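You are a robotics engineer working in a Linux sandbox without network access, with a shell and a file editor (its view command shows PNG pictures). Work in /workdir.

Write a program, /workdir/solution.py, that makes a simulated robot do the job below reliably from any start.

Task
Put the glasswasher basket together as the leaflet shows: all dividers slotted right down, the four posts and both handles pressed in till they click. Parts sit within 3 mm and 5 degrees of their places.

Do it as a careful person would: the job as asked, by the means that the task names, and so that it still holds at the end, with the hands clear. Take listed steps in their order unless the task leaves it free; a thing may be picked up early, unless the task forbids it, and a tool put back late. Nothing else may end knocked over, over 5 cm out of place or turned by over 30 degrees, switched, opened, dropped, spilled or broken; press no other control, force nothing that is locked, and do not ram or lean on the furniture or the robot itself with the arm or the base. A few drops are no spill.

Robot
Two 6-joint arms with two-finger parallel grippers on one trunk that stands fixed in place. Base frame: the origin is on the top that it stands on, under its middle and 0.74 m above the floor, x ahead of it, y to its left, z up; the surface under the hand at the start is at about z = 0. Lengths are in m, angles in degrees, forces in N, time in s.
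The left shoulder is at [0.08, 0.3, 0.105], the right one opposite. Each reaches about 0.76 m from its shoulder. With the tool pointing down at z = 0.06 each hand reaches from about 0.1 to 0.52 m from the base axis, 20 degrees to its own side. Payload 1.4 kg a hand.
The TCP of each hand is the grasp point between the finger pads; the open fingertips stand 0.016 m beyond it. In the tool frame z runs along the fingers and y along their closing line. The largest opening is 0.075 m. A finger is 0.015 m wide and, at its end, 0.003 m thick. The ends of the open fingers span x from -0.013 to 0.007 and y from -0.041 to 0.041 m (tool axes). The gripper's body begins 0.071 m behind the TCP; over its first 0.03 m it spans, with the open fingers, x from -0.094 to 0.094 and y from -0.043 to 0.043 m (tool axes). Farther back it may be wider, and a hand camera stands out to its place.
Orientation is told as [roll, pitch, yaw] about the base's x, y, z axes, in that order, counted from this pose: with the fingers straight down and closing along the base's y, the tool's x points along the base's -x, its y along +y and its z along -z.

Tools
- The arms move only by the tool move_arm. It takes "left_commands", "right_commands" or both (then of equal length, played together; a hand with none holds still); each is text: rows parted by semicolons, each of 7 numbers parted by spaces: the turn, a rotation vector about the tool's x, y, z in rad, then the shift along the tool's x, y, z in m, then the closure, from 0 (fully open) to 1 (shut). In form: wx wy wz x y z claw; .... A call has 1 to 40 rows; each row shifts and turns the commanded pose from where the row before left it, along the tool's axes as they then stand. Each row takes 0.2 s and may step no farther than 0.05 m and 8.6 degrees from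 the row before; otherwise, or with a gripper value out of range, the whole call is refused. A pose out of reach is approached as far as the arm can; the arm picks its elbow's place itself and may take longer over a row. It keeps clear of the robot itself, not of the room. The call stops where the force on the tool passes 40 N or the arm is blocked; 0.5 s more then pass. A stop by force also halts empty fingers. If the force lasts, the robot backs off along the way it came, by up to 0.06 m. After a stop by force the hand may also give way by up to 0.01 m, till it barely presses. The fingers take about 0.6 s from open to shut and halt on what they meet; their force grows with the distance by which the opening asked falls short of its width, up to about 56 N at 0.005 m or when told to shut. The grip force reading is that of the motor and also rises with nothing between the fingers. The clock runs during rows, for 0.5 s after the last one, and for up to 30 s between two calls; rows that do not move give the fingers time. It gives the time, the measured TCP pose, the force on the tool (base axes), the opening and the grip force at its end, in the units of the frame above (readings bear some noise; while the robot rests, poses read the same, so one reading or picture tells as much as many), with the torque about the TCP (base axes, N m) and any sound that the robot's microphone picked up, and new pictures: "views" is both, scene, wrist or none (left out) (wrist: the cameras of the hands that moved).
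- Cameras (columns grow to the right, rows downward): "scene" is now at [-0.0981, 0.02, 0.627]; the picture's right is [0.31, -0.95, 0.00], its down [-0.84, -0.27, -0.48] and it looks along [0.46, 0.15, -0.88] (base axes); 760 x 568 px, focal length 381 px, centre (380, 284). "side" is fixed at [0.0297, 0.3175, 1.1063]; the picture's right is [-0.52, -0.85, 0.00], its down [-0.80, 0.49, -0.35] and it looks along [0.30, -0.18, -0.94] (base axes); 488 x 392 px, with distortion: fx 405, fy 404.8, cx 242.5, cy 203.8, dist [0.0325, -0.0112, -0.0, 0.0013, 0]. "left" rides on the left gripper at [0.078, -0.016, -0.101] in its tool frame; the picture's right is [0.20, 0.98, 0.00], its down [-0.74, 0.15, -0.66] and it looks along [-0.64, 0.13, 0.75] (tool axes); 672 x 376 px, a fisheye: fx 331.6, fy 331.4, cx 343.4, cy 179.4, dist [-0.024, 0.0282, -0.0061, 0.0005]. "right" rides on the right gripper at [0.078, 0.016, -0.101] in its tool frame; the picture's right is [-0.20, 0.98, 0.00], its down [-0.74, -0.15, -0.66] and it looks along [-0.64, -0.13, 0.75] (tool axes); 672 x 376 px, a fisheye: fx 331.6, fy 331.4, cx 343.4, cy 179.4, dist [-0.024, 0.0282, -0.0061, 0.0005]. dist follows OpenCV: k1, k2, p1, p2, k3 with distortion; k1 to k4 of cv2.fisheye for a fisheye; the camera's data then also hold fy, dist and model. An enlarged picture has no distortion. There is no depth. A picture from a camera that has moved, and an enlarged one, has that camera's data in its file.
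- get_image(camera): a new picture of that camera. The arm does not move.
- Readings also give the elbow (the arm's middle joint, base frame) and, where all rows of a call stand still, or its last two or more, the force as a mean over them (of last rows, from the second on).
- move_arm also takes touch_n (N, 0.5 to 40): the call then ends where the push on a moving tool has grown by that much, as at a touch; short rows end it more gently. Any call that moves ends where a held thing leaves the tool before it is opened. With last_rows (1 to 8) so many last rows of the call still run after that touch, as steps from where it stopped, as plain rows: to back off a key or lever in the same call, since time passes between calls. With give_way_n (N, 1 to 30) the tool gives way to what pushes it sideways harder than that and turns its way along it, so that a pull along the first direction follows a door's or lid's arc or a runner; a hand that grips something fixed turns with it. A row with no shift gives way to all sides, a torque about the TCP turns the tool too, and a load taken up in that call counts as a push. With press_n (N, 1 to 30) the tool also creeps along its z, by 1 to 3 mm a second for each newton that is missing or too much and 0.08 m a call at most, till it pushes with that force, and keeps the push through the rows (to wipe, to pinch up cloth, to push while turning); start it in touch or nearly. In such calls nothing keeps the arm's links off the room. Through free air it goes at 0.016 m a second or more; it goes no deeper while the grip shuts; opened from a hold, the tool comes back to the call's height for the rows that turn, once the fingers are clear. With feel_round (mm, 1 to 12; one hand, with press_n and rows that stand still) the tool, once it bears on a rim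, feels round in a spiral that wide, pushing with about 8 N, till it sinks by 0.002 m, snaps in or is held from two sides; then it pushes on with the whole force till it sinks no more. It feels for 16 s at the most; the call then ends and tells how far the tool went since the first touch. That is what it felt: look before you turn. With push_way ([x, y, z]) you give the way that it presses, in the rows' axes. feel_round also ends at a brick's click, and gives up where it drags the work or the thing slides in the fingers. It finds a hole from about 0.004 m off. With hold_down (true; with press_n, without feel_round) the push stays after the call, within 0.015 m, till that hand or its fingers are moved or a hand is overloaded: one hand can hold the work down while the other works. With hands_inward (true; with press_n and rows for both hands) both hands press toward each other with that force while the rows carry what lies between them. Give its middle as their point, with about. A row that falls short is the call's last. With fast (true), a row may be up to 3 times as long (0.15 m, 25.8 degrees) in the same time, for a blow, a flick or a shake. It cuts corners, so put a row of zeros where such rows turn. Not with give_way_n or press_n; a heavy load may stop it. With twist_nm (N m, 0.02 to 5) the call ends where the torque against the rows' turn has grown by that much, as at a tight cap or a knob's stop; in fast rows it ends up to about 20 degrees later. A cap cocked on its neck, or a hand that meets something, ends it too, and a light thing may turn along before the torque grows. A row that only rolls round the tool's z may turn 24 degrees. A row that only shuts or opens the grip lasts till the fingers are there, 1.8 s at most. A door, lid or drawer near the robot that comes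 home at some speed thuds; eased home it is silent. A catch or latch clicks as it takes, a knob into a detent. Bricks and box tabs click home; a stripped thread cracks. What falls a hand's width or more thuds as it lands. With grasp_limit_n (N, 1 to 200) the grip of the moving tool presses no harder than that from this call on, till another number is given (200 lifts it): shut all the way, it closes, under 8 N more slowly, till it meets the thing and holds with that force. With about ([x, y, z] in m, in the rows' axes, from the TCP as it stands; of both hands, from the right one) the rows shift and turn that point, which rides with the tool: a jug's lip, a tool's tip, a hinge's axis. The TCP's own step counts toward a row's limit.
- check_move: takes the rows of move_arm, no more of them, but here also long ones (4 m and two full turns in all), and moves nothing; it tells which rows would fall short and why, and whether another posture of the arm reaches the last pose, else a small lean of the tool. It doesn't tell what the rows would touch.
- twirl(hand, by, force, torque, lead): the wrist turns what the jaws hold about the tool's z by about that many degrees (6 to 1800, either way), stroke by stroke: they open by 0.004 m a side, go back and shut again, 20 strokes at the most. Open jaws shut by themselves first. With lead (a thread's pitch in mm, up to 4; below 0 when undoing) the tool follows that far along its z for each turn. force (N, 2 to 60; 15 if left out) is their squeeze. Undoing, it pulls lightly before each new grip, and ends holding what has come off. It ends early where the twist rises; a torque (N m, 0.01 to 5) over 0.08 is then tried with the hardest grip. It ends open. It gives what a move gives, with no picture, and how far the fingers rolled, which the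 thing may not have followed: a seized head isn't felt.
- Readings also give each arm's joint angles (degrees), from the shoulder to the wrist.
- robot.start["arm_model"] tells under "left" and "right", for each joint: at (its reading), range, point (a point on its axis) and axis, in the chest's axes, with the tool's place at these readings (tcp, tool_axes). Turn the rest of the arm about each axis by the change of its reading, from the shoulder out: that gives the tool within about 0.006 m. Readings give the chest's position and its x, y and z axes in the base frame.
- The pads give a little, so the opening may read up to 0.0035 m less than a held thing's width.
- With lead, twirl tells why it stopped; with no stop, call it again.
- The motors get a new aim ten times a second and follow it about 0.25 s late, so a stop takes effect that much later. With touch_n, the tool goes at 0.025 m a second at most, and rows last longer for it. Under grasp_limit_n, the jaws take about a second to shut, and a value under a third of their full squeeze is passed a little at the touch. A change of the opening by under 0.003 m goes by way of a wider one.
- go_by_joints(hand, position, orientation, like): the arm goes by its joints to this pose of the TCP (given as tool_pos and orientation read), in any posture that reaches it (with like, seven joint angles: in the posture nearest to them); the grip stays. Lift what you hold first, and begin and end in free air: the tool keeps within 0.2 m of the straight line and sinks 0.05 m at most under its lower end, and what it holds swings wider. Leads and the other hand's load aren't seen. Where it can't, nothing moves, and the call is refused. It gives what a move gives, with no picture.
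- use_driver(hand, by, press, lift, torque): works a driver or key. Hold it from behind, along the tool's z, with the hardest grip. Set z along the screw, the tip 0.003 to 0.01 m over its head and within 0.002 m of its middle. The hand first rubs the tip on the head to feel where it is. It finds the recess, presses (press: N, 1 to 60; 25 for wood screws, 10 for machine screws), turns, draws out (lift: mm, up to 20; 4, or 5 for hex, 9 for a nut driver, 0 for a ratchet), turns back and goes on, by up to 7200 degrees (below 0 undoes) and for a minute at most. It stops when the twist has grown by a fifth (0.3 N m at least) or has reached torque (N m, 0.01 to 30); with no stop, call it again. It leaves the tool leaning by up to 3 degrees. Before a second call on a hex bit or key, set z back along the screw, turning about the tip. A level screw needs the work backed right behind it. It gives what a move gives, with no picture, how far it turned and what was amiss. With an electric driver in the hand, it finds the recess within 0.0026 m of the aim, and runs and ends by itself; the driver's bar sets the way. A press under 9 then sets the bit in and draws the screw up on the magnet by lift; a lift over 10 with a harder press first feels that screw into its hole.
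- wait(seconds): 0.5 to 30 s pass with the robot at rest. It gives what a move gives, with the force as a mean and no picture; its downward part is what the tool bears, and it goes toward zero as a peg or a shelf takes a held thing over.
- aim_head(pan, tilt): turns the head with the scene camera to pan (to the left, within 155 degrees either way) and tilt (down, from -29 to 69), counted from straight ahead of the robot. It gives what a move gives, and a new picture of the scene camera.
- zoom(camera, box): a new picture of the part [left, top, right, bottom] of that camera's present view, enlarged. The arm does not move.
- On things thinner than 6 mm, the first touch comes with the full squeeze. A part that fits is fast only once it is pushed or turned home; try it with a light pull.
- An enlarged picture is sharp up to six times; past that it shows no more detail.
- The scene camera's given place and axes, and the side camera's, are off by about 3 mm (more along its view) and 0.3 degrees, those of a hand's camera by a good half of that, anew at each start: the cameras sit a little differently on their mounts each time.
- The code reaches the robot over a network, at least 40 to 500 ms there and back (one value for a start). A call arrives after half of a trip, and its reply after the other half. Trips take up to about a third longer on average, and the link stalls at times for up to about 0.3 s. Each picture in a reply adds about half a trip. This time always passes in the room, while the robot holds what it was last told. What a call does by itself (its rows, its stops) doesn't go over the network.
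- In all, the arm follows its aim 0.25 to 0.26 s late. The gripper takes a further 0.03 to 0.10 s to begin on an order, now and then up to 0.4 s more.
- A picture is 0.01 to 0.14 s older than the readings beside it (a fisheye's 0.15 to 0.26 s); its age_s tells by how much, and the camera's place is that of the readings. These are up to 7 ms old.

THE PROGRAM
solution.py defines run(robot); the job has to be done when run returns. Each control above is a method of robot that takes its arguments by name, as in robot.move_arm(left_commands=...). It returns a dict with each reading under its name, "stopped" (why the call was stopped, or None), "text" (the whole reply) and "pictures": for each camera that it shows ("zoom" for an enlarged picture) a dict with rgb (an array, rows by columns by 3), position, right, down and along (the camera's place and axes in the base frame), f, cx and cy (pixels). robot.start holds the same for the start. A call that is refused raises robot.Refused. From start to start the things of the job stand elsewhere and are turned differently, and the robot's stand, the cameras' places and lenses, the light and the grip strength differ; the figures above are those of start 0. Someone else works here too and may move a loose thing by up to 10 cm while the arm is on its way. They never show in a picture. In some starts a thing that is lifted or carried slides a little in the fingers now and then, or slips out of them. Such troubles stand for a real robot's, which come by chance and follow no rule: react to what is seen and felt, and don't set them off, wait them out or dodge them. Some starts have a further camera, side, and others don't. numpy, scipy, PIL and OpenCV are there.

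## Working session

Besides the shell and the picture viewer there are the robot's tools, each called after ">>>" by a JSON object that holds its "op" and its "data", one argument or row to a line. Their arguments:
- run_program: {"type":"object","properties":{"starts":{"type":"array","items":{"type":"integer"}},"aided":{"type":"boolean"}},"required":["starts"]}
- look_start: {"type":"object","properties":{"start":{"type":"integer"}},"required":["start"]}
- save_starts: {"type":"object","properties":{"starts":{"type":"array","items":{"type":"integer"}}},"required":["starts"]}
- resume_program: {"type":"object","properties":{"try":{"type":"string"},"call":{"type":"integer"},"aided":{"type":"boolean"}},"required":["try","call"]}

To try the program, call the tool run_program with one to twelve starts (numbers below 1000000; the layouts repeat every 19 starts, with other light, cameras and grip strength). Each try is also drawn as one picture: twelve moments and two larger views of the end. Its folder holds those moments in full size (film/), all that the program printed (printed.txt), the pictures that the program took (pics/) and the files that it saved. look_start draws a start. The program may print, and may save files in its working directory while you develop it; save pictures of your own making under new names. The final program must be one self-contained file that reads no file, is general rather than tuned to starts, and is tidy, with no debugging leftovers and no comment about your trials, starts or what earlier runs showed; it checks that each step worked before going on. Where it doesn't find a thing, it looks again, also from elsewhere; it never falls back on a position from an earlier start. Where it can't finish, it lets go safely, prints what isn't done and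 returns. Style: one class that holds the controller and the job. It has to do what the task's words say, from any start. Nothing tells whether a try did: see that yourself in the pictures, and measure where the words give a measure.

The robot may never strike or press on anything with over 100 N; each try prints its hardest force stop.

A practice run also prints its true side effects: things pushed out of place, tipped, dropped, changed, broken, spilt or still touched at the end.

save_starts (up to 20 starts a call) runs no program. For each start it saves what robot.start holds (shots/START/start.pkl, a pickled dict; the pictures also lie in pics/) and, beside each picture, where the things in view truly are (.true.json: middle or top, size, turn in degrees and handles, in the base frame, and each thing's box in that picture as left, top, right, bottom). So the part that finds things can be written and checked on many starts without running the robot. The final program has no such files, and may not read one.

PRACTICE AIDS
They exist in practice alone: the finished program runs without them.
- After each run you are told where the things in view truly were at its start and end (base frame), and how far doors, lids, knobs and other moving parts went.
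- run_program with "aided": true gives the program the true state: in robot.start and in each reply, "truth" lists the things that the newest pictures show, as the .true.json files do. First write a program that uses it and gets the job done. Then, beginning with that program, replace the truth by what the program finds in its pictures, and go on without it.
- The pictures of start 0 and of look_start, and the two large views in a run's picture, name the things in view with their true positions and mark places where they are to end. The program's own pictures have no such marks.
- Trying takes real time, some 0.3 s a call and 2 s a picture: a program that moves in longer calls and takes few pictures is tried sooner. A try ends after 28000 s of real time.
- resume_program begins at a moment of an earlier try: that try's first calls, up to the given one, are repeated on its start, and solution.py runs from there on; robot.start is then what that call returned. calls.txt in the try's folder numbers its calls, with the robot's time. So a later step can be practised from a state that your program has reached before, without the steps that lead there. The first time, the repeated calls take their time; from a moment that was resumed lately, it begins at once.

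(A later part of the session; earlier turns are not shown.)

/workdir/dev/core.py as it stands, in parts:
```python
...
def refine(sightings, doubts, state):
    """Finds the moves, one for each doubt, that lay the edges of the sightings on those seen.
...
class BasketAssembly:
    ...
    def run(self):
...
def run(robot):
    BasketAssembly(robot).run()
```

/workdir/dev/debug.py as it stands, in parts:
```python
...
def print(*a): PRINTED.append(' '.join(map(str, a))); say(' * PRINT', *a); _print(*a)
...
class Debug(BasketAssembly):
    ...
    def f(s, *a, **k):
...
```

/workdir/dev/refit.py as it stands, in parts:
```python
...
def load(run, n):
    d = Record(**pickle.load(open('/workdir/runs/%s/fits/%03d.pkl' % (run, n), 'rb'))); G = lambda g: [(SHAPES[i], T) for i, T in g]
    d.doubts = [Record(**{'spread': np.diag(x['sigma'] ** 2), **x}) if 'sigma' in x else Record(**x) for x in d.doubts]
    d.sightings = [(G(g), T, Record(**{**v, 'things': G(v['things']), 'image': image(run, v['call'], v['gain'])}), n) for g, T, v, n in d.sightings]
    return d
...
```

>>> {"op": "run_program", "data": {
  "starts": [13300,13303,13307,13309,13311,13314,13316,13318,13301,13305,13315,13335]
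}}

```text
start 13300: the program ran to its end; ended at 776 s after 473 calls; force stops 0; side effects: none; picture: runs/033_start13300/film.png
truly, at the start (base frame, m): glasswasher basket middle [0.302, 0.203, 0.036], turned -87.0 degrees; long divider middle [0.386, 0.543, 0.034], turned 10.0 degrees; long divider middle [0.395, 0.494, 0.034], turned 10.0 degrees; cross divider middle [0.318, -0.073, 0.034], turned -94.0 degrees; cross divider middle [0.315, -0.118, 0.034], turned -94.0 degrees; cross divider middle [0.312, -0.163, 0.034], turned -94.0 degrees; cross divider middle [0.309, -0.208, 0.034], turned -94.0 degrees; stacking post middle [0.501, -0.085, 0.052], turned -94.0 degrees; stacking post middle [0.498, -0.13, 0.052], turned -94.0 degrees; stacking post middle [0.495, -0.175, 0.052], turned -94.0 degrees; stacking post middle [0.492, -0.22, 0.052], turned -94.0 degrees; basket handle middle [0.291, 0.598, 0.039], turned -80.0 degrees; basket handle middle [0.459, 0.626, 0.039], turned -80.0 degrees; basket post pan middle [0.356, -0.143, 0.012], turned -94.0 degrees; glasswasher basket leaflet middle [0.605, 0.2, 0.133], turned -92.0 degrees; basket handle pan middle [0.384, 0.558, 0.012], turned -80.0 degrees
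truly, at the end (base frame, m): glasswasher basket middle [0.302, 0.203, 0.036], turned -87.0 degrees; long divider middle [0.344, 0.205, 0.036], turned -87.0 degrees; long divider middle [0.26, 0.201, 0.036], turned -87.0 degrees; cross divider middle [0.296, 0.304, 0.036], turned -87.0 degrees; cross divider middle [0.304, 0.169, 0.036], turned -87.0 degrees; cross divider middle [0.3, 0.236, 0.036], turned -87.0 degrees; cross divider middle [0.307, 0.102, 0.036], turned -87.0 degrees; stacking post middle [0.423, 0.384, 0.102], turned -40.0 degrees; stacking post middle [0.443, 0.037, 0.102], turned -87.0 degrees; stacking post middle [0.18, 0.022, 0.102], turned -72.0 degrees; stacking post middle [0.161, 0.369, 0.102], turned -131.0 degrees; basket handle middle [0.312, 0.026, 0.089], turned -87.0 degrees; basket handle middle [0.292, 0.38, 0.089], turned -87.0 degrees
seated 12

start 13303: the program ran to its end; ended at 788 s after 426 calls; force stops 0; side effects: none; picture: runs/033_start13303/film.png
truly, at the start (base frame, m): glasswasher basket middle [0.283, -0.006, 0.036], turned 171.0 degrees; long divider middle [0.355, 0.334, 0.034], turned -3.0 degrees; long divider middle [0.352, 0.284, 0.034], turned -3.0 degrees; cross divider middle [0.362, -0.273, 0.034], turned -95.0 degrees; cross divider middle [0.358, -0.318, 0.034], turned -95.0 degrees; cross divider middle [0.354, -0.363, 0.034], turned -95.0 degrees; cross divider middle [0.351, -0.408, 0.034], turned -95.0 degrees; stacking post middle [0.544, -0.288, 0.052], turned -95.0 degrees; stacking post middle [0.54, -0.333, 0.052], turned -95.0 degrees; stacking post middle [0.537, -0.378, 0.052], turned -95.0 degrees; stacking post middle [0.533, -0.422, 0.052], turned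 -95.0 degrees; basket handle middle [0.273, 0.408, 0.039], turned -93.0 degrees; basket handle middle [0.443, 0.4, 0.039], turned -93.0 degrees; basket handle pan middle [0.355, 0.349, 0.012], turned -93.0 degrees; basket post pan middle [0.399, -0.344, 0.012], turned -95.0 degrees; glasswasher basket leaflet middle [0.616, 0.002, 0.133], turned -92.0 degrees
truly, at the end (base frame, m): glasswasher basket middle [0.282, -0.006, 0.036], turned 171.0 degrees; long divider middle [0.289, 0.036, 0.036], turned -9.0 degrees; long divider middle [0.276, -0.047, 0.036], turned -9.0 degrees; cross divider middle [0.182, 0.01, 0.036], turned -9.0 degrees; cross divider middle [0.383, -0.022, 0.036], turned -9.0 degrees; cross divider middle [0.316, -0.011, 0.036], turned -9.0 degrees; cross divider middle [0.249, 0.0, 0.036], turned -9.0 degrees; stacking post middle [0.09, -0.109, 0.102], turned 49.0 degrees; stacking post middle [0.475, 0.097, 0.102], turned -24.0 degrees; stacking post middle [0.131, 0.151, 0.102], turned 35.0 degrees; stacking post middle [0.434, -0.163, 0.102], turned -81.0 degrees; basket handle middle [0.457, -0.034, 0.089], turned 171.0 degrees; basket handle middle [0.108, 0.021, 0.089], turned 171.0 degrees
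seated 12

start 13307: the program ran to its end; ended at 776 s after 459 calls; force stops 0; side effects: none; picture: runs/033_start13307/film.png
truly, at the start (base frame, m): glasswasher basket middle [0.346, -0.092, 0.036], turned -90.0 degrees; long divider middle [0.394, 0.245, 0.034], turned -4.0 degrees; long divider middle [0.39, 0.195, 0.034], turned -4.0 degrees; cross divider middle [0.36, -0.374, 0.034], turned -92.0 degrees; cross divider middle [0.359, -0.419, 0.034], turned -92.0 degrees; cross divider middle [0.358, -0.464, 0.034], turned -92.0 degrees; cross divider middle [0.356, -0.509, 0.034], turned -92.0 degrees; stacking post middle [0.543, -0.379, 0.052], turned -92.0 degrees; stacking post middle [0.542, -0.424, 0.052], turned -92.0 degrees; stacking post middle [0.541, -0.469, 0.052], turned -92.0 degrees; stacking post middle [0.539, -0.514, 0.052], turned -92.0 degrees; basket handle middle [0.314, 0.321, 0.039], turned -94.0 degrees; basket handle middle [0.484, 0.308, 0.039], turned -94.0 degrees; basket handle pan middle [0.395, 0.26, 0.012], turned -94.0 degrees; basket post pan middle [0.401, -0.443, 0.012], turned -92.0 degrees; blue tape gun middle [0.264, 0.595, 0.029], turned 5.0 degrees
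truly, at the end (base frame, m): glasswasher basket middle [0.346, -0.091, 0.036], turned -90.0 degrees; long divider middle [0.388, -0.092, 0.036], turned -90.0 degrees; long divider middle [0.303, -0.091, 0.036], turned -90.0 degrees; cross divider middle [0.346, -0.057, 0.036], turned -90.0 degrees; cross divider middle [0.346, -0.192, 0.036], turned -90.0 degrees; cross divider middle [0.345, 0.01, 0.036], turned -90.0 degrees; cross divider middle [0.346, -0.125, 0.036], turned -90.0 degrees; stacking post middle [0.215, 0.083, 0.102], turned 14.0 degrees; stacking post middle [0.213, -0.265, 0.102], turned -46.0 degrees; stacking post middle [0.476, -0.266, 0.102], turned -90.0 degrees; stacking post middle [0.478, 0.082, 0.102], turned -14.0 degrees; basket handle middle [0.346, 0.086, 0.089], turned -90.0 degrees; basket handle middle [0.345, -0.268, 0.089], turned -90.0 degrees
seated 12

start 13309: the program ran to its end; ended at 711 s after 454 calls; force stops 0; side effects: none; picture: runs/033_start13309/film.png
truly, at the start (base frame, m): glasswasher basket middle [0.328, 0.215, 0.036], turned -87.0 degrees; long divider middle [0.353, 0.545, 0.034], turned 7.0 degrees; long divider middle [0.359, 0.495, 0.034], turned 7.0 degrees; cross divider middle [0.309, -0.063, 0.034], turned -91.0 degrees; cross divider middle [0.308, -0.108, 0.034], turned -91.0 degrees; cross divider middle [0.308, -0.153, 0.034], turned -91.0 degrees; cross divider middle [0.307, -0.198, 0.034], turned -91.0 degrees; stacking post middle [0.492, -0.065, 0.052], turned -91.0 degrees; stacking post middle [0.491, -0.11, 0.052], turned -91.0 degrees; stacking post middle [0.491, -0.155, 0.052], turned -91.0 degrees; stacking post middle [0.49, -0.2, 0.052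], turned -91.0 degrees; basket handle middle [0.26, 0.605, 0.039], turned -83.0 degrees; basket handle middle [0.429, 0.624, 0.039], turned -83.0 degrees; basket post pan middle [0.351, -0.131, 0.012], turned -91.0 degrees; glasswasher basket leaflet middle [0.616, 0.209, 0.133], turned -88.0 degrees; basket handle pan middle [0.351, 0.56, 0.012], turned -83.0 degrees
truly, at the end (base frame, m): glasswasher basket middle [0.328, 0.215, 0.036], turned -87.0 degrees; long divider middle [0.371, 0.217, 0.036], turned -87.0 degrees; long divider middle [0.286, 0.213, 0.036], turned -87.0 degrees; cross divider middle [0.327, 0.248, 0.036], turned -87.0 degrees; cross divider middle [0.331, 0.181, 0.036], turned -87.0 degrees; cross divider middle [0.323, 0.316, 0.036], turned -87.0 degrees; cross divider middle [0.334, 0.114, 0.036], turned -87.0 degrees; stacking post middle [0.187, 0.381, 0.102], turned -13.0 degrees; stacking post middle [0.449, 0.396, 0.102], turned 5.0 degrees; stacking post middle [0.206, 0.034, 0.102], turned -87.0 degrees; stacking post middle [0.469, 0.049, 0.102], turned -147.0 degrees; basket handle middle [0.338, 0.038, 0.089], turned -87.0 degrees; basket handle middle [0.318, 0.392, 0.089], turned -87.0 degrees
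seated 12

start 13311: the program ran to its end; ended at 786 s after 415 calls; force stops 0; side effects: none; picture: runs/033_start13311/film.png
truly, at the start (base frame, m): glasswasher basket middle [0.269, 0.034, 0.036], turned 6.0 degrees; long divider middle [0.363, 0.345, 0.034], turned -1.0 degrees; long divider middle [0.362, 0.295, 0.034], turned -1.0 degrees; cross divider middle [0.356, -0.277, 0.034], turned -92.0 degrees; cross divider middle [0.354, -0.322, 0.034], turned -92.0 degrees; cross divider middle [0.352, -0.367, 0.034], turned -92.0 degrees; cross divider middle [0.35, -0.412, 0.034], turned -92.0 degrees; stacking post middle [0.539, -0.285, 0.052], turned -92.0 degrees; stacking post middle [0.537, -0.33, 0.052], turned -92.0 degrees; stacking post middle [0.535, -0.375, 0.052], turned -92.0 degrees; stacking post middle [0.533, -0.42, 0.052], turned -92.0 degrees; basket handle middle [0.279, 0.416, 0.039], turned -91.0 degrees; basket handle middle [0.449, 0.414, 0.039], turned -91.0 degrees; basket handle pan middle [0.363, 0.36, 0.012], turned -91.0 degrees; basket post pan middle [0.396, -0.346, 0.012], turned -92.0 degrees; glasswasher basket leaflet middle [0.624, 0.015, 0.133], turned -91.0 degrees
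truly, at the end (base frame, m): glasswasher basket middle [0.269, 0.034, 0.036], turned 6.0 degrees; long divider middle [0.274, -0.007, 0.036], turned 6.0 degrees; long divider middle [0.264, 0.076, 0.036], turned 6.0 degrees; cross divider middle [0.37, 0.046, 0.036], turned 6.0 degrees; cross divider middle [0.168, 0.023, 0.036], turned 6.0 degrees; cross divider middle [0.303, 0.038, 0.036], turned 6.0 degrees; cross divider middle [0.235, 0.031, 0.036], turned 6.0 degrees; stacking post middle [0.456, -0.078, 0.102], turned -84.0 degrees; stacking post middle [0.082, 0.146, 0.102], turned 6.0 degrees; stacking post middle [0.11, -0.116, 0.102], turned 36.0 degrees; stacking post middle [0.428, 0.184, 0.102], turned -23.0 degrees; basket handle middle [0.445, 0.053, 0.089], turned -174.0 degrees; basket handle middle [0.093, 0.015, 0.089], turned -174.0 degrees
seated 12

start 13314: the program ran to its end; ended at 823 s after 427 calls; force stops 0; side effects: none; picture: runs/033_start13314/film.png
truly, at the start (base frame, m): glasswasher basket middle [0.286, 0.005, 0.036], turned -91.0 degrees; long divider middle [0.356, 0.348, 0.034], turned -4.0 degrees; long divider middle [0.352, 0.298, 0.034], turned -4.0 degrees; cross divider middle [0.326, -0.274, 0.034], turned -94.0 degrees; cross divider middle [0.323, -0.319, 0.034], turned -94.0 degrees; cross divider middle [0.32, -0.364, 0.034], turned -94.0 degrees; cross divider middle [0.318, -0.409, 0.034], turned -94.0 degrees; stacking post middle [0.509, -0.285, 0.052], turned -94.0 degrees; stacking post middle [0.506, -0.33, 0.052], turned -94.0 degrees; stacking post middle [0.503, -0.375, 0.052], turned -94.0 degrees; stacking post middle [0.5, -0.42, 0.052], turned -94.0 degrees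; basket handle middle [0.277, 0.424, 0.039], turned -94.0 degrees; basket handle middle [0.446, 0.411, 0.039], turned -94.0 degrees; basket handle pan middle [0.357, 0.363, 0.012], turned -94.0 degrees; basket post pan middle [0.365, -0.344, 0.012], turned -94.0 degrees; glasswasher basket leaflet middle [0.609, 0.009, 0.133], turned -89.0 degrees
truly, at the end (base frame, m): glasswasher basket middle [0.285, 0.005, 0.036], turned -91.0 degrees; long divider middle [0.243, 0.006, 0.036], turned -91.0 degrees; long divider middle [0.327, 0.004, 0.036], turned -91.0 degrees; cross divider middle [0.283, -0.096, 0.036], turned -91.0 degrees; cross divider middle [0.285, -0.028, 0.036], turned -91.0 degrees; cross divider middle [0.287, 0.107, 0.036], turned -91.0 degrees; cross divider middle [0.286, 0.039, 0.036], turned -91.0 degrees; stacking post middle [0.42, 0.177, 0.102], turned 13.0 degrees; stacking post middle [0.413, -0.171, 0.102], turned -92.0 degrees; stacking post middle [0.15, -0.166, 0.102], turned 74.0 degrees; stacking post middle [0.157, 0.182, 0.102], turned 74.0 degrees; basket handle middle [0.282, -0.172, 0.089], turned -91.0 degrees; basket handle middle [0.289, 0.182, 0.089], turned -91.0 degrees
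seated 12

start 13316: the program ran to its end; ended at 708 s after 440 calls; force stops 0; side effects: none; picture: runs/033_start13316/film.png
truly, at the start (base frame, m): glasswasher basket middle [0.355, 0.132, 0.036], turned -142.0 degrees; long divider middle [0.643, 0.336, 0.034], turned -37.0 degrees; long divider middle [0.613, 0.296, 0.034], turned -37.0 degrees; cross divider middle [0.205, -0.097, 0.034], turned -139.0 degrees; cross divider middle [0.171, -0.126, 0.034], turned -139.0 degrees; cross divider middle [0.136, -0.155, 0.034], turned -139.0 degrees; cross divider middle [0.102, -0.185, 0.034], turned -139.0 degrees; stacking post middle [0.324, -0.236, 0.052], turned -139.0 degrees; stacking post middle [0.289, -0.265, 0.052], turned -139.0 degrees; stacking post middle [0.255, -0.294, 0.052], turned -139.0 degrees; stacking post middle [0.221, -0.324, 0.052], turned -139.0 degrees; basket handle middle [0.617, 0.443, 0.039], turned -127.0 degrees; basket handle middle [0.753, 0.341, 0.039], turned -127.0 degrees; basket post pan middle [0.181, -0.173, 0.012], turned -139.0 degrees; basket handle pan middle [0.652, 0.348, 0.012], turned -127.0 degrees; glasswasher basket leaflet middle [0.586, -0.09, 0.133], turned -134.0 degrees
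truly, at the end (base frame, m): glasswasher basket middle [0.355, 0.132, 0.036], turned -141.0 degrees; long divider middle [0.329, 0.165, 0.036], turned 39.0 degrees; long divider middle [0.381, 0.098, 0.036], turned 39.0 degrees; cross divider middle [0.276, 0.068, 0.036], turned -142.0 degrees; cross divider middle [0.381, 0.152, 0.036], turned -142.0 degrees; cross divider middle [0.434, 0.195, 0.036], turned -142.0 degrees; cross divider middle [0.328, 0.111, 0.036], turned -141.0 degrees; stacking post middle [0.409, 0.343, 0.102], turned -51.0 degrees; stacking post middle [0.573, 0.137, 0.102], turned -127.0 degrees; stacking post middle [0.137, 0.126, 0.102], turned -126.0 degrees; stacking post middle [0.301, -0.08, 0.102], turned -67.0 degrees; basket handle middle [0.493, 0.242, 0.089], turned -141.0 degrees; basket handle middle [0.216, 0.021, 0.089], turned -142.0 degrees
seated 12

start 13318: the program ran to its end; ended at 735 s after 440 calls; force stops 0; side effects: none; picture: runs/033_start13318/film.png
truly, at the start (base frame, m): glasswasher basket middle [0.317, 0.108, 0.036], turned -84.0 degrees; long divider middle [0.389, 0.446, 0.034], turned 6.0 degrees; long divider middle [0.394, 0.396, 0.034], turned 6.0 degrees; cross divider middle [0.326, -0.179, 0.034], turned -93.0 degrees; cross divider middle [0.324, -0.224, 0.034], turned -93.0 degrees; cross divider middle [0.322, -0.269, 0.034], turned -93.0 degrees; cross divider middle [0.32, -0.313, 0.034], turned -93.0 degrees; stacking post middle [0.509, -0.187, 0.052], turned -93.0 degrees; stacking post middle [0.507, -0.232, 0.052], turned -93.0 degrees; stacking post middle [0.505, -0.277, 0.052], turned -93.0 degrees; stacking post middle [0.503, -0.322, 0.052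], turned -93.0 degrees; basket handle middle [0.297, 0.508, 0.039], turned -84.0 degrees; basket handle middle [0.467, 0.524, 0.039], turned -84.0 degrees; basket post pan middle [0.366, -0.248, 0.012], turned -93.0 degrees; basket handle pan middle [0.387, 0.461, 0.012], turned -84.0 degrees; glasswasher basket leaflet middle [0.616, 0.102, 0.133], turned -90.0 degrees
truly, at the end (base frame, m): glasswasher basket middle [0.316, 0.107, 0.036], turned -84.0 degrees; long divider middle [0.357, 0.112, 0.036], turned -84.0 degrees; long divider middle [0.273, 0.103, 0.036], turned -84.0 degrees; cross divider middle [0.305, 0.208, 0.036], turned -84.0 degrees; cross divider middle [0.312, 0.141, 0.036], turned -84.0 degrees; cross divider middle [0.326, 0.007, 0.036], turned -84.0 degrees; cross divider middle [0.318, 0.074, 0.036], turned -84.0 degrees; stacking post middle [0.429, 0.294, 0.102], turned -129.0 degrees; stacking post middle [0.203, -0.079, 0.102], turned -160.0 degrees; stacking post middle [0.464, -0.053, 0.102], turned -84.0 degrees; stacking post middle [0.167, 0.267, 0.102], turned 4.0 degrees; basket handle middle [0.298, 0.283, 0.089], turned -84.0 degrees; basket handle middle [0.334, -0.069, 0.089], turned -84.0 degrees
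seated 12

start 13301: the program ran to its end; ended at 753 s after 448 calls; force stops 0; side effects: none; picture: runs/033_start13301/film.png
truly, at the start (base frame, m): glasswasher basket middle [0.294, -0.005, 0.036], turned -94.0 degrees; long divider middle [0.348, 0.349, 0.034], turned 3.0 degrees; long divider middle [0.35, 0.299, 0.034], turned 3.0 degrees; cross divider middle [0.289, -0.278, 0.034], turned -93.0 degrees; cross divider middle [0.287, -0.323, 0.034], turned -93.0 degrees; cross divider middle [0.284, -0.368, 0.034], turned -93.0 degrees; cross divider middle [0.282, -0.413, 0.034], turned -93.0 degrees; stacking post middle [0.472, -0.288, 0.052], turned -93.0 degrees; stacking post middle [0.469, -0.333, 0.052], turned -93.0 degrees; stacking post middle [0.467, -0.378, 0.052], turned -93.0 degrees; stacking post middle [0.465, -0.423, 0.052], turned -93.0 degrees; basket handle middle [0.259, 0.414, 0.039], turned -87.0 degrees; basket handle middle [0.429, 0.423, 0.039], turned -87.0 degrees; basket handle pan middle [0.347, 0.364, 0.012], turned -87.0 degrees; basket post pan middle [0.328, -0.348, 0.012], turned -93.0 degrees; glasswasher basket leaflet middle [0.568, -0.001, 0.133], turned -90.0 degrees
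truly, at the end (base frame, m): glasswasher basket middle [0.294, -0.005, 0.036], turned -94.0 degrees; long divider middle [0.336, -0.008, 0.036], turned -94.0 degrees; long divider middle [0.252, -0.002, 0.036], turned -94.0 degrees; cross divider middle [0.286, -0.106, 0.036], turned -94.0 degrees; cross divider middle [0.292, -0.038, 0.036], turned -94.0 degrees; cross divider middle [0.301, 0.096, 0.036], turned -94.0 degrees; cross divider middle [0.297, 0.029, 0.036], turned -94.0 degrees; stacking post middle [0.437, 0.159, 0.102], turned 10.0 degrees; stacking post middle [0.15, -0.169, 0.102], turned -64.0 degrees; stacking post middle [0.175, 0.178, 0.102], turned 71.0 degrees; stacking post middle [0.412, -0.188, 0.102], turned -94.0 degrees; basket handle middle [0.281, -0.181, 0.089], turned -94.0 degrees; basket handle middle [0.306, 0.172, 0.089], turned -94.0 degrees
seated 12

start 13305: the program ran to its end; ended at 899 s after 455 calls; force stops 0; side effects: none; picture: runs/033_start13305/film.png
truly, at the start (base frame, m): glasswasher basket middle [0.351, 0.009, 0.036], turned -94.0 degrees; long divider middle [0.352, 0.338, 0.034], turned 1.0 degrees; long divider middle [0.352, 0.288, 0.034], turned 1.0 degrees; cross divider middle [0.307, -0.272, 0.034], turned -94.0 degrees; cross divider middle [0.304, -0.317, 0.034], turned -94.0 degrees; cross divider middle [0.302, -0.362, 0.034], turned -94.0 degrees; cross divider middle [0.299, -0.407, 0.034], turned -94.0 degrees; stacking post middle [0.49, -0.284, 0.052], turned -94.0 degrees; stacking post middle [0.487, -0.329, 0.052], turned -94.0 degrees; stacking post middle [0.484, -0.374, 0.052], turned -94.0 degrees; stacking post middle [0.481, -0.419, 0.052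], turned -94.0 degrees; basket handle middle [0.266, 0.406, 0.039], turned -89.0 degrees; basket handle middle [0.436, 0.409, 0.039], turned -89.0 degrees; basket handle pan middle [0.351, 0.353, 0.012], turned -89.0 degrees; basket post pan middle [0.346, -0.342, 0.012], turned -94.0 degrees; glasswasher basket leaflet middle [0.627, 0.015, 0.133], turned -91.0 degrees
truly, at the end (base frame, m): glasswasher basket middle [0.349, 0.009, 0.036], turned -94.0 degrees; long divider middle [0.307, 0.012, 0.036], turned -94.0 degrees; long divider middle [0.391, 0.006, 0.036], turned -94.0 degrees; cross divider middle [0.342, -0.092, 0.036], turned -94.0 degrees; cross divider middle [0.351, 0.043, 0.036], turned -94.0 degrees; cross divider middle [0.346, -0.024, 0.036], turned -94.0 degrees; cross divider middle [0.357, 0.111, 0.036], turned -94.0 degrees; stacking post middle [0.493, 0.174, 0.102], turned -62.0 degrees; stacking post middle [0.468, -0.173, 0.102], turned -94.0 degrees; stacking post middle [0.23, 0.192, 0.102], turned 73.0 degrees; stacking post middle [0.206, -0.155, 0.102], turned -94.0 degrees; basket handle middle [0.337, -0.167, 0.089], turned -94.0 degrees; basket handle middle [0.362, 0.186, 0.089], turned -94.0 degrees
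seated 12

start 13315: the program ran to its end; ended at 892 s after 479 calls; force stops 0; side effects: none; picture: runs/033_start13315/film.png
truly, at the start (base frame, m): glasswasher basket middle [0.306, -0.01, 0.036], turned -89.0 degrees; long divider middle [0.375, 0.338, 0.034], turned -3.0 degrees; long divider middle [0.372, 0.288, 0.034], turned -3.0 degrees; cross divider middle [0.349, -0.273, 0.034], turned -93.0 degrees; cross divider middle [0.347, -0.318, 0.034], turned -93.0 degrees; cross divider middle [0.344, -0.363, 0.034], turned -93.0 degrees; cross divider middle [0.341, -0.408, 0.034], turned -93.0 degrees; stacking post middle [0.532, -0.284, 0.052], turned -93.0 degrees; stacking post middle [0.529, -0.328, 0.052], turned -93.0 degrees; stacking post middle [0.527, -0.373, 0.052], turned -93.0 degrees; stacking post middle [0.524, -0.418, 0.052], turned -93.0 degrees; basket handle middle [0.294, 0.412, 0.039], turned -93.0 degrees; basket handle middle [0.463, 0.403, 0.039], turned -93.0 degrees; basket handle pan middle [0.376, 0.353, 0.012], turned -93.0 degrees; basket post pan middle [0.388, -0.343, 0.012], turned -93.0 degrees; glasswasher basket leaflet middle [0.629, 0.002, 0.133], turned -90.0 degrees
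truly, at the end (base frame, m): glasswasher basket middle [0.306, -0.011, 0.036], turned -89.0 degrees; long divider middle [0.349, -0.01, 0.036], turned -89.0 degrees; long divider middle [0.265, -0.011, 0.036], turned -89.0 degrees; cross divider middle [0.307, -0.044, 0.036], turned -89.0 degrees; cross divider middle [0.308, -0.112, 0.036], turned -89.0 degrees; cross divider middle [0.306, 0.091, 0.036], turned -89.0 degrees; cross divider middle [0.307, 0.024, 0.036], turned -89.0 degrees; stacking post middle [0.441, -0.182, 0.102], turned -89.0 degrees; stacking post middle [0.178, -0.187, 0.102], turned -74.0 degrees; stacking post middle [0.435, 0.166, 0.102], turned 0.0 degrees; stacking post middle [0.172, 0.161, 0.102], turned 1.0 degrees; basket handle middle [0.304, 0.166, 0.089], turned -89.0 degrees; basket handle middle [0.309, -0.188, 0.089], turned -89.0 degrees
seated 12

start 13335: the program ran to its end; ended at 895 s after 460 calls; force stops 0; side effects: none; picture: runs/033_start13335/film.png
truly, at the start (base frame, m): glasswasher basket middle [0.355, 0.132, 0.036], turned -142.0 degrees; long divider middle [0.643, 0.336, 0.034], turned -37.0 degrees; long divider middle [0.613, 0.296, 0.034], turned -37.0 degrees; cross divider middle [0.205, -0.097, 0.034], turned -139.0 degrees; cross divider middle [0.171, -0.126, 0.034], turned -139.0 degrees; cross divider middle [0.136, -0.155, 0.034], turned -139.0 degrees; cross divider middle [0.102, -0.185, 0.034], turned -139.0 degrees; stacking post middle [0.324, -0.236, 0.052], turned -139.0 degrees; stacking post middle [0.289, -0.265, 0.052], turned -139.0 degrees; stacking post middle [0.255, -0.294, 0.052], turned -139.0 degrees; stacking post middle [0.221, -0.324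, 0.052], turned -139.0 degrees; basket handle middle [0.617, 0.443, 0.039], turned -127.0 degrees; basket handle middle [0.753, 0.341, 0.039], turned -127.0 degrees; basket post pan middle [0.181, -0.173, 0.012], turned -139.0 degrees; basket handle pan middle [0.652, 0.348, 0.012], turned -127.0 degrees; glasswasher basket leaflet middle [0.586, -0.09, 0.133], turned -134.0 degrees
truly, at the end (base frame, m): glasswasher basket middle [0.356, 0.13, 0.036], turned -141.0 degrees; long divider middle [0.329, 0.162, 0.036], turned 39.0 degrees; long divider middle [0.382, 0.096, 0.036], turned 39.0 degrees; cross divider middle [0.435, 0.193, 0.036], turned -141.0 degrees; cross divider middle [0.329, 0.108, 0.036], turned -141.0 degrees; cross divider middle [0.382, 0.151, 0.036], turned -141.0 degrees; cross divider middle [0.277, 0.066, 0.036], turned -141.0 degrees; stacking post middle [0.574, 0.136, 0.102], turned -66.0 degrees; stacking post middle [0.409, 0.341, 0.102], turned -51.0 degrees; stacking post middle [0.138, 0.123, 0.102], turned -126.0 degrees; stacking post middle [0.302, -0.082, 0.102], turned -66.0 degrees; basket handle middle [0.494, 0.24, 0.089], turned -141.0 degrees; basket handle middle [0.218, 0.019, 0.089], turned -142.0 degrees
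seated 12
```

```bash
cd /workdir; cat src/a_geometry.py src/b_shapes.py; cat build.sh; cd dev;  OMP_NUM_THREADS=1 python margins.py 033 2>&1 | tail -30; grep -c PRINT ../runs/033_*/log.txt; grep -A3 "^calibrate" ../runs/033_*/log.txt | grep "fit " | sed 's/.*start//' | cut -c1-100
```

```text
"""Puts the glasswasher basket together: long dividers, cross dividers, handles, posts.

Things are found by their colour and measured by fitting the edges of their known shapes to
pictures.  The same fits tell where each hand truly is, which its readings do not.  A part that
no single arm can both fetch and fit is first stood in a place that both reach.  Poses are
4 x 4 matrices in metres; the drawings of the shapes are in millimetres.
"""
import re
from contextlib import suppress
from functools import reduce
from itertools import product
from types import SimpleNamespace as Record

import cv2
import numpy as np
from scipy.linalg import block_diag
from scipy.optimize import linear_sum_assignment
from scipy.spatial.transform import Rotation

MM = 1e-3
DEG = np.pi / 180
X, Y, Z = np.eye(3)
SIGNS = (-1, 1)


# ---------------------------------------------------------------- poses

def unit(v):
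    return v / (np.linalg.norm(v, axis=-1, keepdims=True) + 1e-12)


def dot(a, b):
    return (a * b).sum(-1)


def pose(place=(0, 0, 0), turn=(0, 0, 0)):
    """Pose, or array of poses, from a place and a rotation vector."""
    place, turn = np.broadcast_arrays(np.array(place, float), np.array(turn, float))
    T = np.zeros(place.shape[:-1] + (4, 4))
    rotations = Rotation.from_rotvec(turn.reshape(-1, 3).copy()).as_matrix()
    T[..., :3, :3] = rotations.reshape(place.shape + (3,))
    T[..., :3, 3] = place
    T[..., 3, 3] = 1
    return T


def turn_of(T):
    return Rotation.from_matrix(T[..., :3, :3]).as_rotvec()


def frame(place, axes):
    return pose(place, Rotation.from_matrix(np.transpose(axes)).as_rotvec())


def apply(T, points):
    return np.asarray(points) @ np.swapaxes(T[..., :3, :3], -1, -2) + (
        T[:3, 3] if T.ndim == 2 else T[..., None, :3, 3])


def flat(x, y, z=0, yaw=0):
    return pose(np.multiply((x, y, z), MM), yaw * DEG * Z)


def between(A, B, step, angle=6 * DEG):
    """Poses on the straight way from A to B, without A."""
    shift, turn = (inv(A) @ B)[:3, 3], turn_of(inv(A) @ B)
    count = int(max(np.linalg.norm(shift) / step, np.linalg.norm(turn) / angle)) + 1
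    share = np.arange(1, count + 1)[:, None] / count
    return list(A @ pose(share * shift, share * turn))


inv = np.linalg.inv
HAND_DOWN = pose(turn=np.pi * Y)


# ---------------------------------------------------------------- shapes
# An edge sample holds its place, its direction, the normals of the two faces that meet in it
# and the radius by which it is rounded.  A box holds its middle and its half sizes.

def along(corners, step):
    """Places and directions along an anticlockwise outline."""
    corners = np.array(corners, float)
    samples = []
    for a, b in zip(corners, np.roll(corners, -1, 0)):
        count = round(np.linalg.norm(b - a) / step)
        samples += [np.r_[a + (b - a) * (i + .5) / count, unit(b - a)] for i in range(count)]
    return np.array(samples)


def round_hole(x, y, radius, count):
    angle = (np.arange(count) + .5) * 2 * np.pi / count
    cos, sin = np.cos(angle), np.sin(angle)
    return np.c_[x + radius * cos, y + radius * sin, sin, -cos]


def rectangle(x, y, half_x, half_y):
    return [(x + a * half_x, y + b * half_y) for a, b in ((-1, -1), (1, -1), (1, 1), (-1, 1))]


def mirrored(half):
    return half + [(-x, z) for x, z in half[::-1]]


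def plate(outline, holes, half, rounding=0):
    """Edges and inside test of an upright plate."""
    def lifted(flat_vectors):
        return flat_vectors[:, :1] * X + flat_vectors[:, 1:2] * Z

    samples = np.vstack([along(outline, 4)] + [round_hole(*hole, 8) for hole in holes])
    places, ways = lifted(samples), lifted(samples[:, 2:])
    edges = [np.r_[place + side * (half - rounding) * Y - rounding * out, way, out, side * Y, rounding]
             for place, way, out in zip(places, ways, np.cross(Y, ways)) for side in SIGNS]
    corners = lifted(np.array(outline))
    normals = np.cross(Y, unit(np.roll(corners, -1, 0) - corners))
    edges += [np.r_[corner + y * Y - rounding * (a + b), Y, a, b, rounding]
              for corner, a, b in zip(corners, np.roll(normals, 1, 0), normals) if np.cross(b, a)[1] > 0
              for y in np.linspace(-half, half, int(half / 2) + 4)[1:-1]]
    mask = np.zeros((400, 1600), np.uint8)
    cv2.fillPoly(mask, [np.int32(np.array(outline) * 4 + (800, 40))], 1)
    for x, z, radius in holes:
        cv2.circle(mask, (int(x * 4 + 800), int(z * 4 + 40)), int(radius * 4), 0, -1)

    def inside(p):
        column = np.clip(p[..., 0] * 4 + 800.5, 0, 1599).astype(int)
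        row = np.clip(p[..., 2] * 4 + 40.5, 0, 399).astype(int)
        return (mask[row, column] > 0) & (np.abs(p[..., 1]) < half)
    return np.array(edges), inside


def turned(profile, x=0):
    """Edges and inside test of an upright round thing; the profile lists (radius, height)."""
    profile = np.array(profile, float)
    steps = np.diff(profile, axis=0)
    normals = unit(steps[:, ::-1] * (1, -1))
    edges = []
    for cos, sin, *_ in round_hole(0, 0, 1, 24):
        plane = np.array([(cos, sin, 0), Z])
        edges += [np.r_[x * X + corner @ plane, -sin, cos, 0, a @ plane, b @ plane, 0]
                  for corner, a, b in zip(profile[1:], normals, normals[1:])
                  if a[0] * b[1] > a[1] * b[0]]
    for (radius, low), (flare, height) in zip(profile, steps):
        if flare == 0:
            edges += [np.r_[x, 0, z, Z, a, np.cross(Z, a), radius]
                      for z in np.arange(low + 1, low + height, 2) for a in (X, Y, -X, -Y)]

    def inside(p):
        heights = profile[:, 1] + 1e-6 * np.arange(len(profile))
        return np.hypot(p[..., 0] - x, p[..., 1]) < np.interp(p[..., 2], heights, profile[:, 0])
    return np.array(edges), inside


def shape(name, colour, bodies, boxes, spots, **more):
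    """Spots are places on the thing that show its colour."""
    edges = np.vstack([edges for edges, _ in bodies])
    edges[:, [0, 1, 2, 12]] *= MM
    return Record(name=name, colour=colour, edges=edges, boxes=np.array(boxes) * MM,
                  inside=[inside for _, inside in bodies if inside],
                  spots=np.array(spots) * MM, **more)


def part(name, colour, bodies, boxes, spots, thickness, holds, turns, **more):
    """A part with its grips (poses of the hand on it), its symmetries and balls that fill it.
    Its ends are what has to find a channel or a hole, its entry is how far it goes down from
    there, and its play is how many degrees it may turn in the fingers about each axis."""
    grips = [flat(x, 0, z) @ pose(turn=-tilt * DEG * Y) @ HAND_DOWN for x, z, tilt in holds]
    balls = []
    for x, _, z, half_x, half_y, half_z in boxes:
        spread = [np.linspace(-1, 1, int(half / 12) + 2) * max(half - half_y, 0)
                  for half in (half_x, half_z)]
        balls += [(x + a, 0, z + b, half_y) for a, b in product(*spread)]
    return shape(name, colour, bodies, boxes, spots, thickness=thickness * MM,
                 grips=np.array(grips), balls=np.unique(balls, axis=0) * MM,
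                 turns=np.array([flat(0, 0, 0, 360 * i / turns) for i in range(turns)]), **more)


def divider(name, colour, half, slots, slots_up, cells, holds):
    notch = [(-5.5, 0), (-2.4, 7), (-2.4, 30), (2.4, 30), (2.4, 7), (5.5, 0)]
    cuts = [(slot + x, z) for slot in slots for x, z in notch]
    end = [(half - 2.7, 0), (half, 57), (half - 3, 60)]
    outline = end + [(x, 60 - z) for x, z in cuts[::-1]] if slots_up else cuts + end
    holes = [(cell + x, z, 5.5) for cell in cells for x in (-13, 13) for z in (22, 38)]
    spots = [(x, 0, z) for x in np.linspace(6 - half, half - 6, 5) for z in (12, 55)]
    return part(name, colour, [plate(mirrored(outline), holes, 2)], [(0, 0, 30, half, 2, 30)],
                spots, 4, product(holds, (44, 53), range(0, 51, 5)), 2,
                pins=False, ends=np.outer(SIGNS, half * MM * X), entry=66 * MM, play=(.3, 3, .3))


def handle():
    outline = mirrored([(47.1, 52), (47.1, 16), (62.7, 16), (62.7, 66)])
    pin = [(0, 0), (3.2, 0), (4.3, 2), (4.3, 16), (0, 16)]
    bodies = [plate(outline, [], 6.8, 2.4)] + [turned(pin, side * 55) for side in SIGNS]
    boxes = [(0, 0, 59, 63, 7, 7)] + [(side * 55, 0, 33, 8, 7, 33) for side in SIGNS]
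    spots = [(x, 0, z) for x in (-57, 57) for z in (35, 61)] + [(x, 0, 61) for x in (-20, 20)]
    holds = [*product(range(-56, 57, 8), [63], (0, 10, 20, 30, 40, 50, 57, 63)),
             *product((-60, -66), [68], (55, 60, 65, 68))]
    return part('handle', 'red', bodies, boxes, spots, 14, holds, 2,
                pins=True, ends=np.outer(SIGNS, 55 * MM * X), entry=16 * MM, play=(1, 2, .3))


def post():
    profile = [(0, 0), (4, 0), (5.2, 2), (5.2, 16), (9.4, 16), (10, 16.6),
               (10, 84.5), (5, 85), (4, 92), (0, 92)]
    return part('post', 'green', [turned(profile)], [(0, 0, 46, 10, 10, 46)],
                [(0, 0, z) for z in (30, 55, 80)], 20,
                product([0], (46, 61, 76), range(10, 61, 10)), 24,
                pins=True, ends=np.zeros((1, 3)), entry=16 * MM, play=(1, .7, .3))


def rack(half_length, half_width, top, slots=()):
    """A dark bar in a pan, with slots or holes for the parts."""
    ends = [-half_length, *(slot + side * 2.6 for slot in slots for side in SIGNS), half_length]
    boxes = [((a + b) / 2, 0, top / 2 + 2, (b - a) / 2, half_width, top / 2 - 2)
             for a, b in zip(ends[::2], ends[1::2])]
    bodies = [plate(rectangle(x, z, half_x, half_z), [], half_y) for x, _, z, half_x, half_y, half_z in boxes]
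    return shape('rack', 'dark', bodies, boxes, [(x, 0, top) for x in np.linspace(-.9, .9, 4) * half_length])


def basket():
    """The edges of the basket are those of the faces that look up."""
    outer, inner = along(rectangle(0, 0, 185.2, 142.5), 6), along(rectangle(0, 0, 169.1, 126.6), 6)
    rim = np.vstack([outer, inner * (1, 1, -1, -1)])
    rim = rim[(np.abs(rim[:, 0]) < 158) | (np.abs(rim[:, 1]) < 116)]
    sockets = np.vstack([round_hole(a * x, b * y, radius, 16) for a, b in product(SIGNS, SIGNS)
                         for x, y, radius in ((174, 131.5, 5.5), (177, 55, 4.6))])
    floor = np.vstack([along(rectangle((i - 7) * 22.53, (j - 5.5) * 21.08, 7.87, 7.37), 15)
                       for i, j in product(range(15), range(12))]) * (1, 1, -1, -1)
    edges = [(x, y, z, dx, dy, 0, dy, -dx, 0, 0, 0, 1, 0)
             for samples, z in ((rim, 71.7), (sockets, 72), (floor, 6)) for x, y, dx, dy in samples]
    boxes = []
    for side in SIGNS:
        boxes += [(0, side * 134.5, 36, 184.5, 7.5, 35), (side * 177, 0, 36, 7.5, 142, 35)]
        boxes += [(x, side * 122, 38, 7, 5, 32) for x in CROSS_LINES]
        boxes += [(side * 164, y, 38, 5, 7, 32) for y in LONG_LINES]
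    spots = [(x, y, z) for x, y, *_ in along(rectangle(0, 0, 178, 136), 45) for z in (10, 72)]
    return shape('basket', 'beige', [(np.array(edges), None)], boxes, spots)


LONG_LINES, CROSS_LINES = (-42.2, 42.2), (-101.4, -33.8, 33.8, 101.4)
BASKET, HANDLE, POST = basket(), handle(), post()
LONG = divider('long divider', 'white', 167, CROSS_LINES[2:], True, (-134.2, -67.6, 0, 67.6, 134.2),
               (-125, -80, -55, -15, 0, 15, 55, 80, 125))
CROSS = divider('cross divider', 'blue', 123, LONG_LINES[1:], False, (-83.5, 0, 83.5),
                (-85, -65, -18, -9, 0, 9, 18, 65, 85))

# The leaflet's steps, each with the places of its parts in the basket.
STEPS = [(LONG, [flat(0, y, 6) for y in LONG_LINES]),
         (CROSS, [flat(x, 0, 6, 90) for x in CROSS_LINES]),
         (HANDLE, [flat(x, 0, 56, 90) for x in (-177, 177)]),
         (POST, [flat(a * 174, b * 131.5, 56) for a, b in product(SIGNS, SIGNS)])]

# The racks of the two pans, and how they hold the parts.
ROW = (-67.5, -22.5, 22.5, 67.5)
RACKS = [[(rack(160, 12, 22), flat(0, 55))]
         + [(rack(40.5, 7.8, 24, (-25, 25)), flat(x, -40, 0, 90)) for x in (-70, 70)],
         [(rack(85, 13.7, 22), flat(140, 0, 0, 90))]
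         + [(rack(83.3, 8, 23.5, ROW), flat(x, 0, 0, 90)) for x in (-125, 40)]]
STOCKS = [[(LONG, flat(0, y, 4)) for y in (-65, -15)] + [(HANDLE, flat(x, 55, 6)) for x in (-85, 85)],
          [(CROSS, flat(-43, y, 4)) for y in ROW] + [(POST, flat(140, y, 6)) for y in ROW]]
PAN = Record(boxes=np.array([(0, 0, 2, 185, 100, 2)] + [(0, side * 96, 12, 185, 4, 12) for side in SIGNS]
                            + [(side * 181, 0, 12, 4, 100, 12) for side in SIGNS]) * MM)
#!/bin/bash
# build.sh [debug|final]: joins the sources into core.py and writes solution.py
cd /workdir; cat src/[a-z]_*.py > dev/core.py
if [ "$1" = final ]; then cp dev/core.py solution.py; elif [ -n "$1" ]; then cat dev/core.py dev/debug.py > solution.py; [ -f "dev/$1.py" ] && [ "$1" != debug ] && cat "dev/$1.py" >> solution.py; fi; true
long [(2, 4), (3, 18), (4, 2)]
cross [(2, 1), (3, 44), (4, 2), (5, 1)]
handle [(2, 7), (3, 15), (4, 3), (5, 1)]
post [(2, 15), (3, 22), (4, 8), (5, 3), (6, 2)]
start13301 21 basket 0.67 [0.67] [769] find_basket
start13301 22 basket 0.67 [0.67] [769] fit
start13301 23 basket 0.67 [0.67] [769] fit
start13301 113 basket 0.50 [0.5] [11] fit
start13301 115 basket 0.45 [0.45] [9] fit
start13301 117 basket 0.55 [0.55] [11] fit
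start13301 119 basket 0.40 [0.4] [8] fit
start13303 102 handle 0.67 [0.67] [232] hand
start13305 21 basket 0.65 [0.65] [844] find_basket
start13305 22 basket 0.65 [0.65] [844] fit
start13305 23 basket 0.65 [0.65] [844] fit
start13305 114 handle 0.63 [0.35 0.64 0.66] [7, 74, 109] fit
start13305 115 handle 0.62 [0.35 0.65 0.62] [7, 74, 109] hand
start13316 114 handle 0.67 [0.67] [149] hand
start13316 167 post 0.66 [0.51 0.63 0.84] [55, 90, 831] fit
start13316 168 post 0.67 [0.53 0.64 0.84] [55, 91, 832] hand
start13318 21 basket 0.67 [0.67] [723] find_basket
start13318 22 basket 0.67 [0.67] [723] fit
start13318 23 basket 0.67 [0.67] [723] fit
start13335 12 long 0.66 [1.   0.48 0.51] [76, 88, 115] fit
start13335 13 long 0.65 [0.99 0.45 0.5 ] [76, 87, 115] hand
[(np.float64(1.4), '033_start13315', 'long divider'), (np.float64(1.4), '033_start13318', 'long divider'), (np.float64(1.6), '033_start13315', 'cross divider'), (np.float64(1.6), '033_start13318', 'cross divider')]
[(11.6, '033_start13335', '248'), (11.7, '033_start13309', '261'), (12.0, '033_start13335', '57'), (12.6, '033_start13309', '260'), (13.6, '033_start13316', '271')]
../runs/033_start13300/log.txt:1
../runs/033_start13301/log.txt:1
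../runs/033_start13303/log.txt:1
../runs/033_start13305/log.txt:1
../runs/033_start13307/log.txt:1
../runs/033_start13309/log.txt:1
../runs/033_start13311/log.txt:1
../runs/033_start13314/log.txt:1
../runs/033_start13315/log.txt:1
../runs/033_start13316/log.txt:1
../runs/033_start13318/log.txt:1
../runs/033_start13335/log.txt:1
13300/log.txt-   fit 5 basket q=0.81 [0.81] [354] [ 1.6 -3.2 -1.   4.4 -7.8 -4.5] cpu 0.17
13300/log.txt-   fit 6 basket q=0.91 [0.91] [317] [-2.5 -0.6  1.9  3.5  5.3  2.7] cpu 0.16
13301/log.txt-   fit 5 basket q=0.84 [0.84] [380] [-1.7 -1.  -2.6 -3.4 -7.9  2.5] cpu 0.04
13301/log.txt-   fit 6 basket q=0.81 [0.81] [348] [ 0.6 -2.9  2.5  0.9  7.3  0. ] cpu 0.18
13303/log.txt-   fit 5 basket q=0.92 [0.92] [347] [ -0.   -3.1   0.8  -2.2 -16.5  -1.2] cpu 0.17
13303/log.txt-   fit 6 basket q=0.97 [0.97] [369] [-0.3 -0.1 -2.6  2.7  4.1  0.2] cpu 0.04
13305/log.txt-   fit 5 basket q=0.92 [0.92] [372] [ 1.3 -0.9 -2.4  4.7 -3.4 -1. ] cpu 0.04
13305/log.txt-   fit 6 basket q=0.93 [0.93] [365] [ 1.4  0.4 -2.9  1.   1.2  0.9] cpu 0.04
13307/log.txt-   fit 5 basket q=0.90 [0.9] [337] [-1.7  2.8 -1.8  8.2  5.7  0.2] cpu 0.15
13307/log.txt-   fit 6 basket q=0.95 [0.95] [381] [ 1.9 -0.4 -3.5  1.6 -1.1 -0.1] cpu 0.04
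13309/log.txt-   fit 5 basket q=0.72 [0.72] [370] [ 0.3 -1.9  0.2 -0.4  2.1 -1.2] cpu 0.21
13309/log.txt-   fit 6 basket q=0.87 [0.87] [309] [-0.4  0.  -0.9  0.8  1.4  0.2] cpu 0.03
13311/log.txt-   fit 5 basket q=0.95 [0.95] [367] [-1.1  1.1 -0.8  5.8  5.  -0.8] cpu 0.16
13311/log.txt-   fit 6 basket q=0.94 [0.94] [355] [-0.7  0.2 -1.3  0.8  2.1  3. ] cpu 0.04
13314/log.txt-   fit 5 basket q=0.90 [0.9] [377] [-0.8  6.  -1.7 11.9 16.3  1.6] cpu 0.16
13314/log.txt-   fit 6 basket q=0.94 [0.94] [367] [ -0.8   4.3  -2.2  10.5 -13.3   5.8] cpu 0.18
13315/log.txt-   fit 5 basket q=0.92 [0.92] [369] [-0.3  0.4  0.3  5.4  0.1 -3.7] cpu 0.03
13315/log.txt-   fit 6 basket q=0.91 [0.91] [364] [ 2.3 -2.9  1.  -5.3 10.6  1. ] cpu 0.19
13316/log.txt-   fit 5 basket q=0.96 [0.96] [379] [ 1.2  1.8 -0.8  1.7  2.4 -0.4] cpu 0.03
13316/log.txt-   fit 6 basket q=0.89 [0.89] [263] [ 0.6 -1.6  1.4 -1.1  7.1 -1.8] cpu 0.15
13318/log.txt-   fit 5 basket q=0.79 [0.79] [371] [-0.8 -1.8  0.6  4.9 -6.1 -2.4] cpu 0.04
13318/log.txt-   fit 6 basket q=0.90 [0.9] [338] [ 1.9  2.7 -1.8  2.8 -8.2  2.6] cpu 0.15
13335/log.txt-   fit 5 basket q=0.94 [0.94] [363] [ 0.9  1.8 -1.4  8.2  1.7 -0.6] cpu 0.15
13335/log.txt-   fit 6 basket q=0.83 [0.83] [264] [ 0.9 -1.8  0.7 -5.5  8.2  1.8] cpu 0.14
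```

```bash
cd /workdir/dev && cat > cal5.py <<'EOF'
from refit import *
import re
out=[]
for d in sorted(sum((glob.glob('/workdir/runs/%s_*'%p) for p in sys.argv[1:]),[])):
    L=open(d+'/log.txt').read().split('\n'); run=os.path.basename(d)
    for i,l in enumerate(L):
        if l.startswith('calibrate'):
            m=next(x for x in L[i:] if x.startswith('   fit')); k=int(m.split()[1])
            try: f=load(run,k)
            except Exception as e: continue
            r=refine(f.sightings,f.doubts,f.state); out.append((round(r.quality+r.matches[0].hit.mean(),2),round(r.quality,2),round(r.matches[0].hit.mean(),2),run,int(run.split('start')[1])%19,k))
print(len(out))
for o in sorted(out)[:22]: print(*o)
EOF
OMP_NUM_THREADS=1 python cal5.py 028 029 030 031 033; grep -h -B1 -A0 "^find_basket" ../runs/0{28,29,30,31,33}_*/log.txt | grep "fit " | awk '{print $4}' | sort | head -20 | tr '\n' ' '; OMP_NUM_THREADS=1 python refit.py 033_start13305 21 033_start13301 21 033_start13309 5 033_start13335 12
```

```text
125
0.61 0.31 0.29 031_start11414 14 5
0.61 0.34 0.27 031_start11414 14 37
1.01 0.56 0.45 028_start5754 16 6
1.06 0.35 0.71 031_start11414 14 21
1.07 0.36 0.71 031_start11414 14 13
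1.08 0.36 0.71 031_start11414 14 29
1.53 0.67 0.86 031_start11414 14 46
1.6 0.71 0.89 031_start11403 3 5
1.61 0.72 0.89 033_start13309 9 5
1.64 0.72 0.92 029_start7616 16 6
1.65 0.76 0.9 028_start5702 2 5
1.66 0.73 0.92 030_start9516 16 6
1.67 0.75 0.92 028_start5773 16 6
1.68 0.77 0.9 031_start11414 14 45
1.69 0.78 0.91 029_start7610 10 5
1.69 0.78 0.92 030_start9515 15 6
1.7 0.79 0.91 030_start9501 1 5
1.7 0.79 0.91 033_start13318 18 5
1.71 0.77 0.93 028_start5735 16 6
1.71 0.77 0.94 028_start5716 16 6
1.72 0.81 0.91 029_start7614 14 5
1.73 0.81 0.92 029_start7617 17 5
q=0.63 q=0.64 q=0.65 q=0.65 q=0.66 q=0.66 q=0.67 q=0.67 q=0.68 q=0.68 q=0.69 q=0.70 21 0.6528436018957348 0.6528436018957348 [0.65]
21 0.6671001300390117 0.6671001300390117 [0.67]
5 0.718918918918919 0.718918918918919 [0.72]
12 0.6634387351778657 0.6634387351778657 [1.   0.48 0.51]
```

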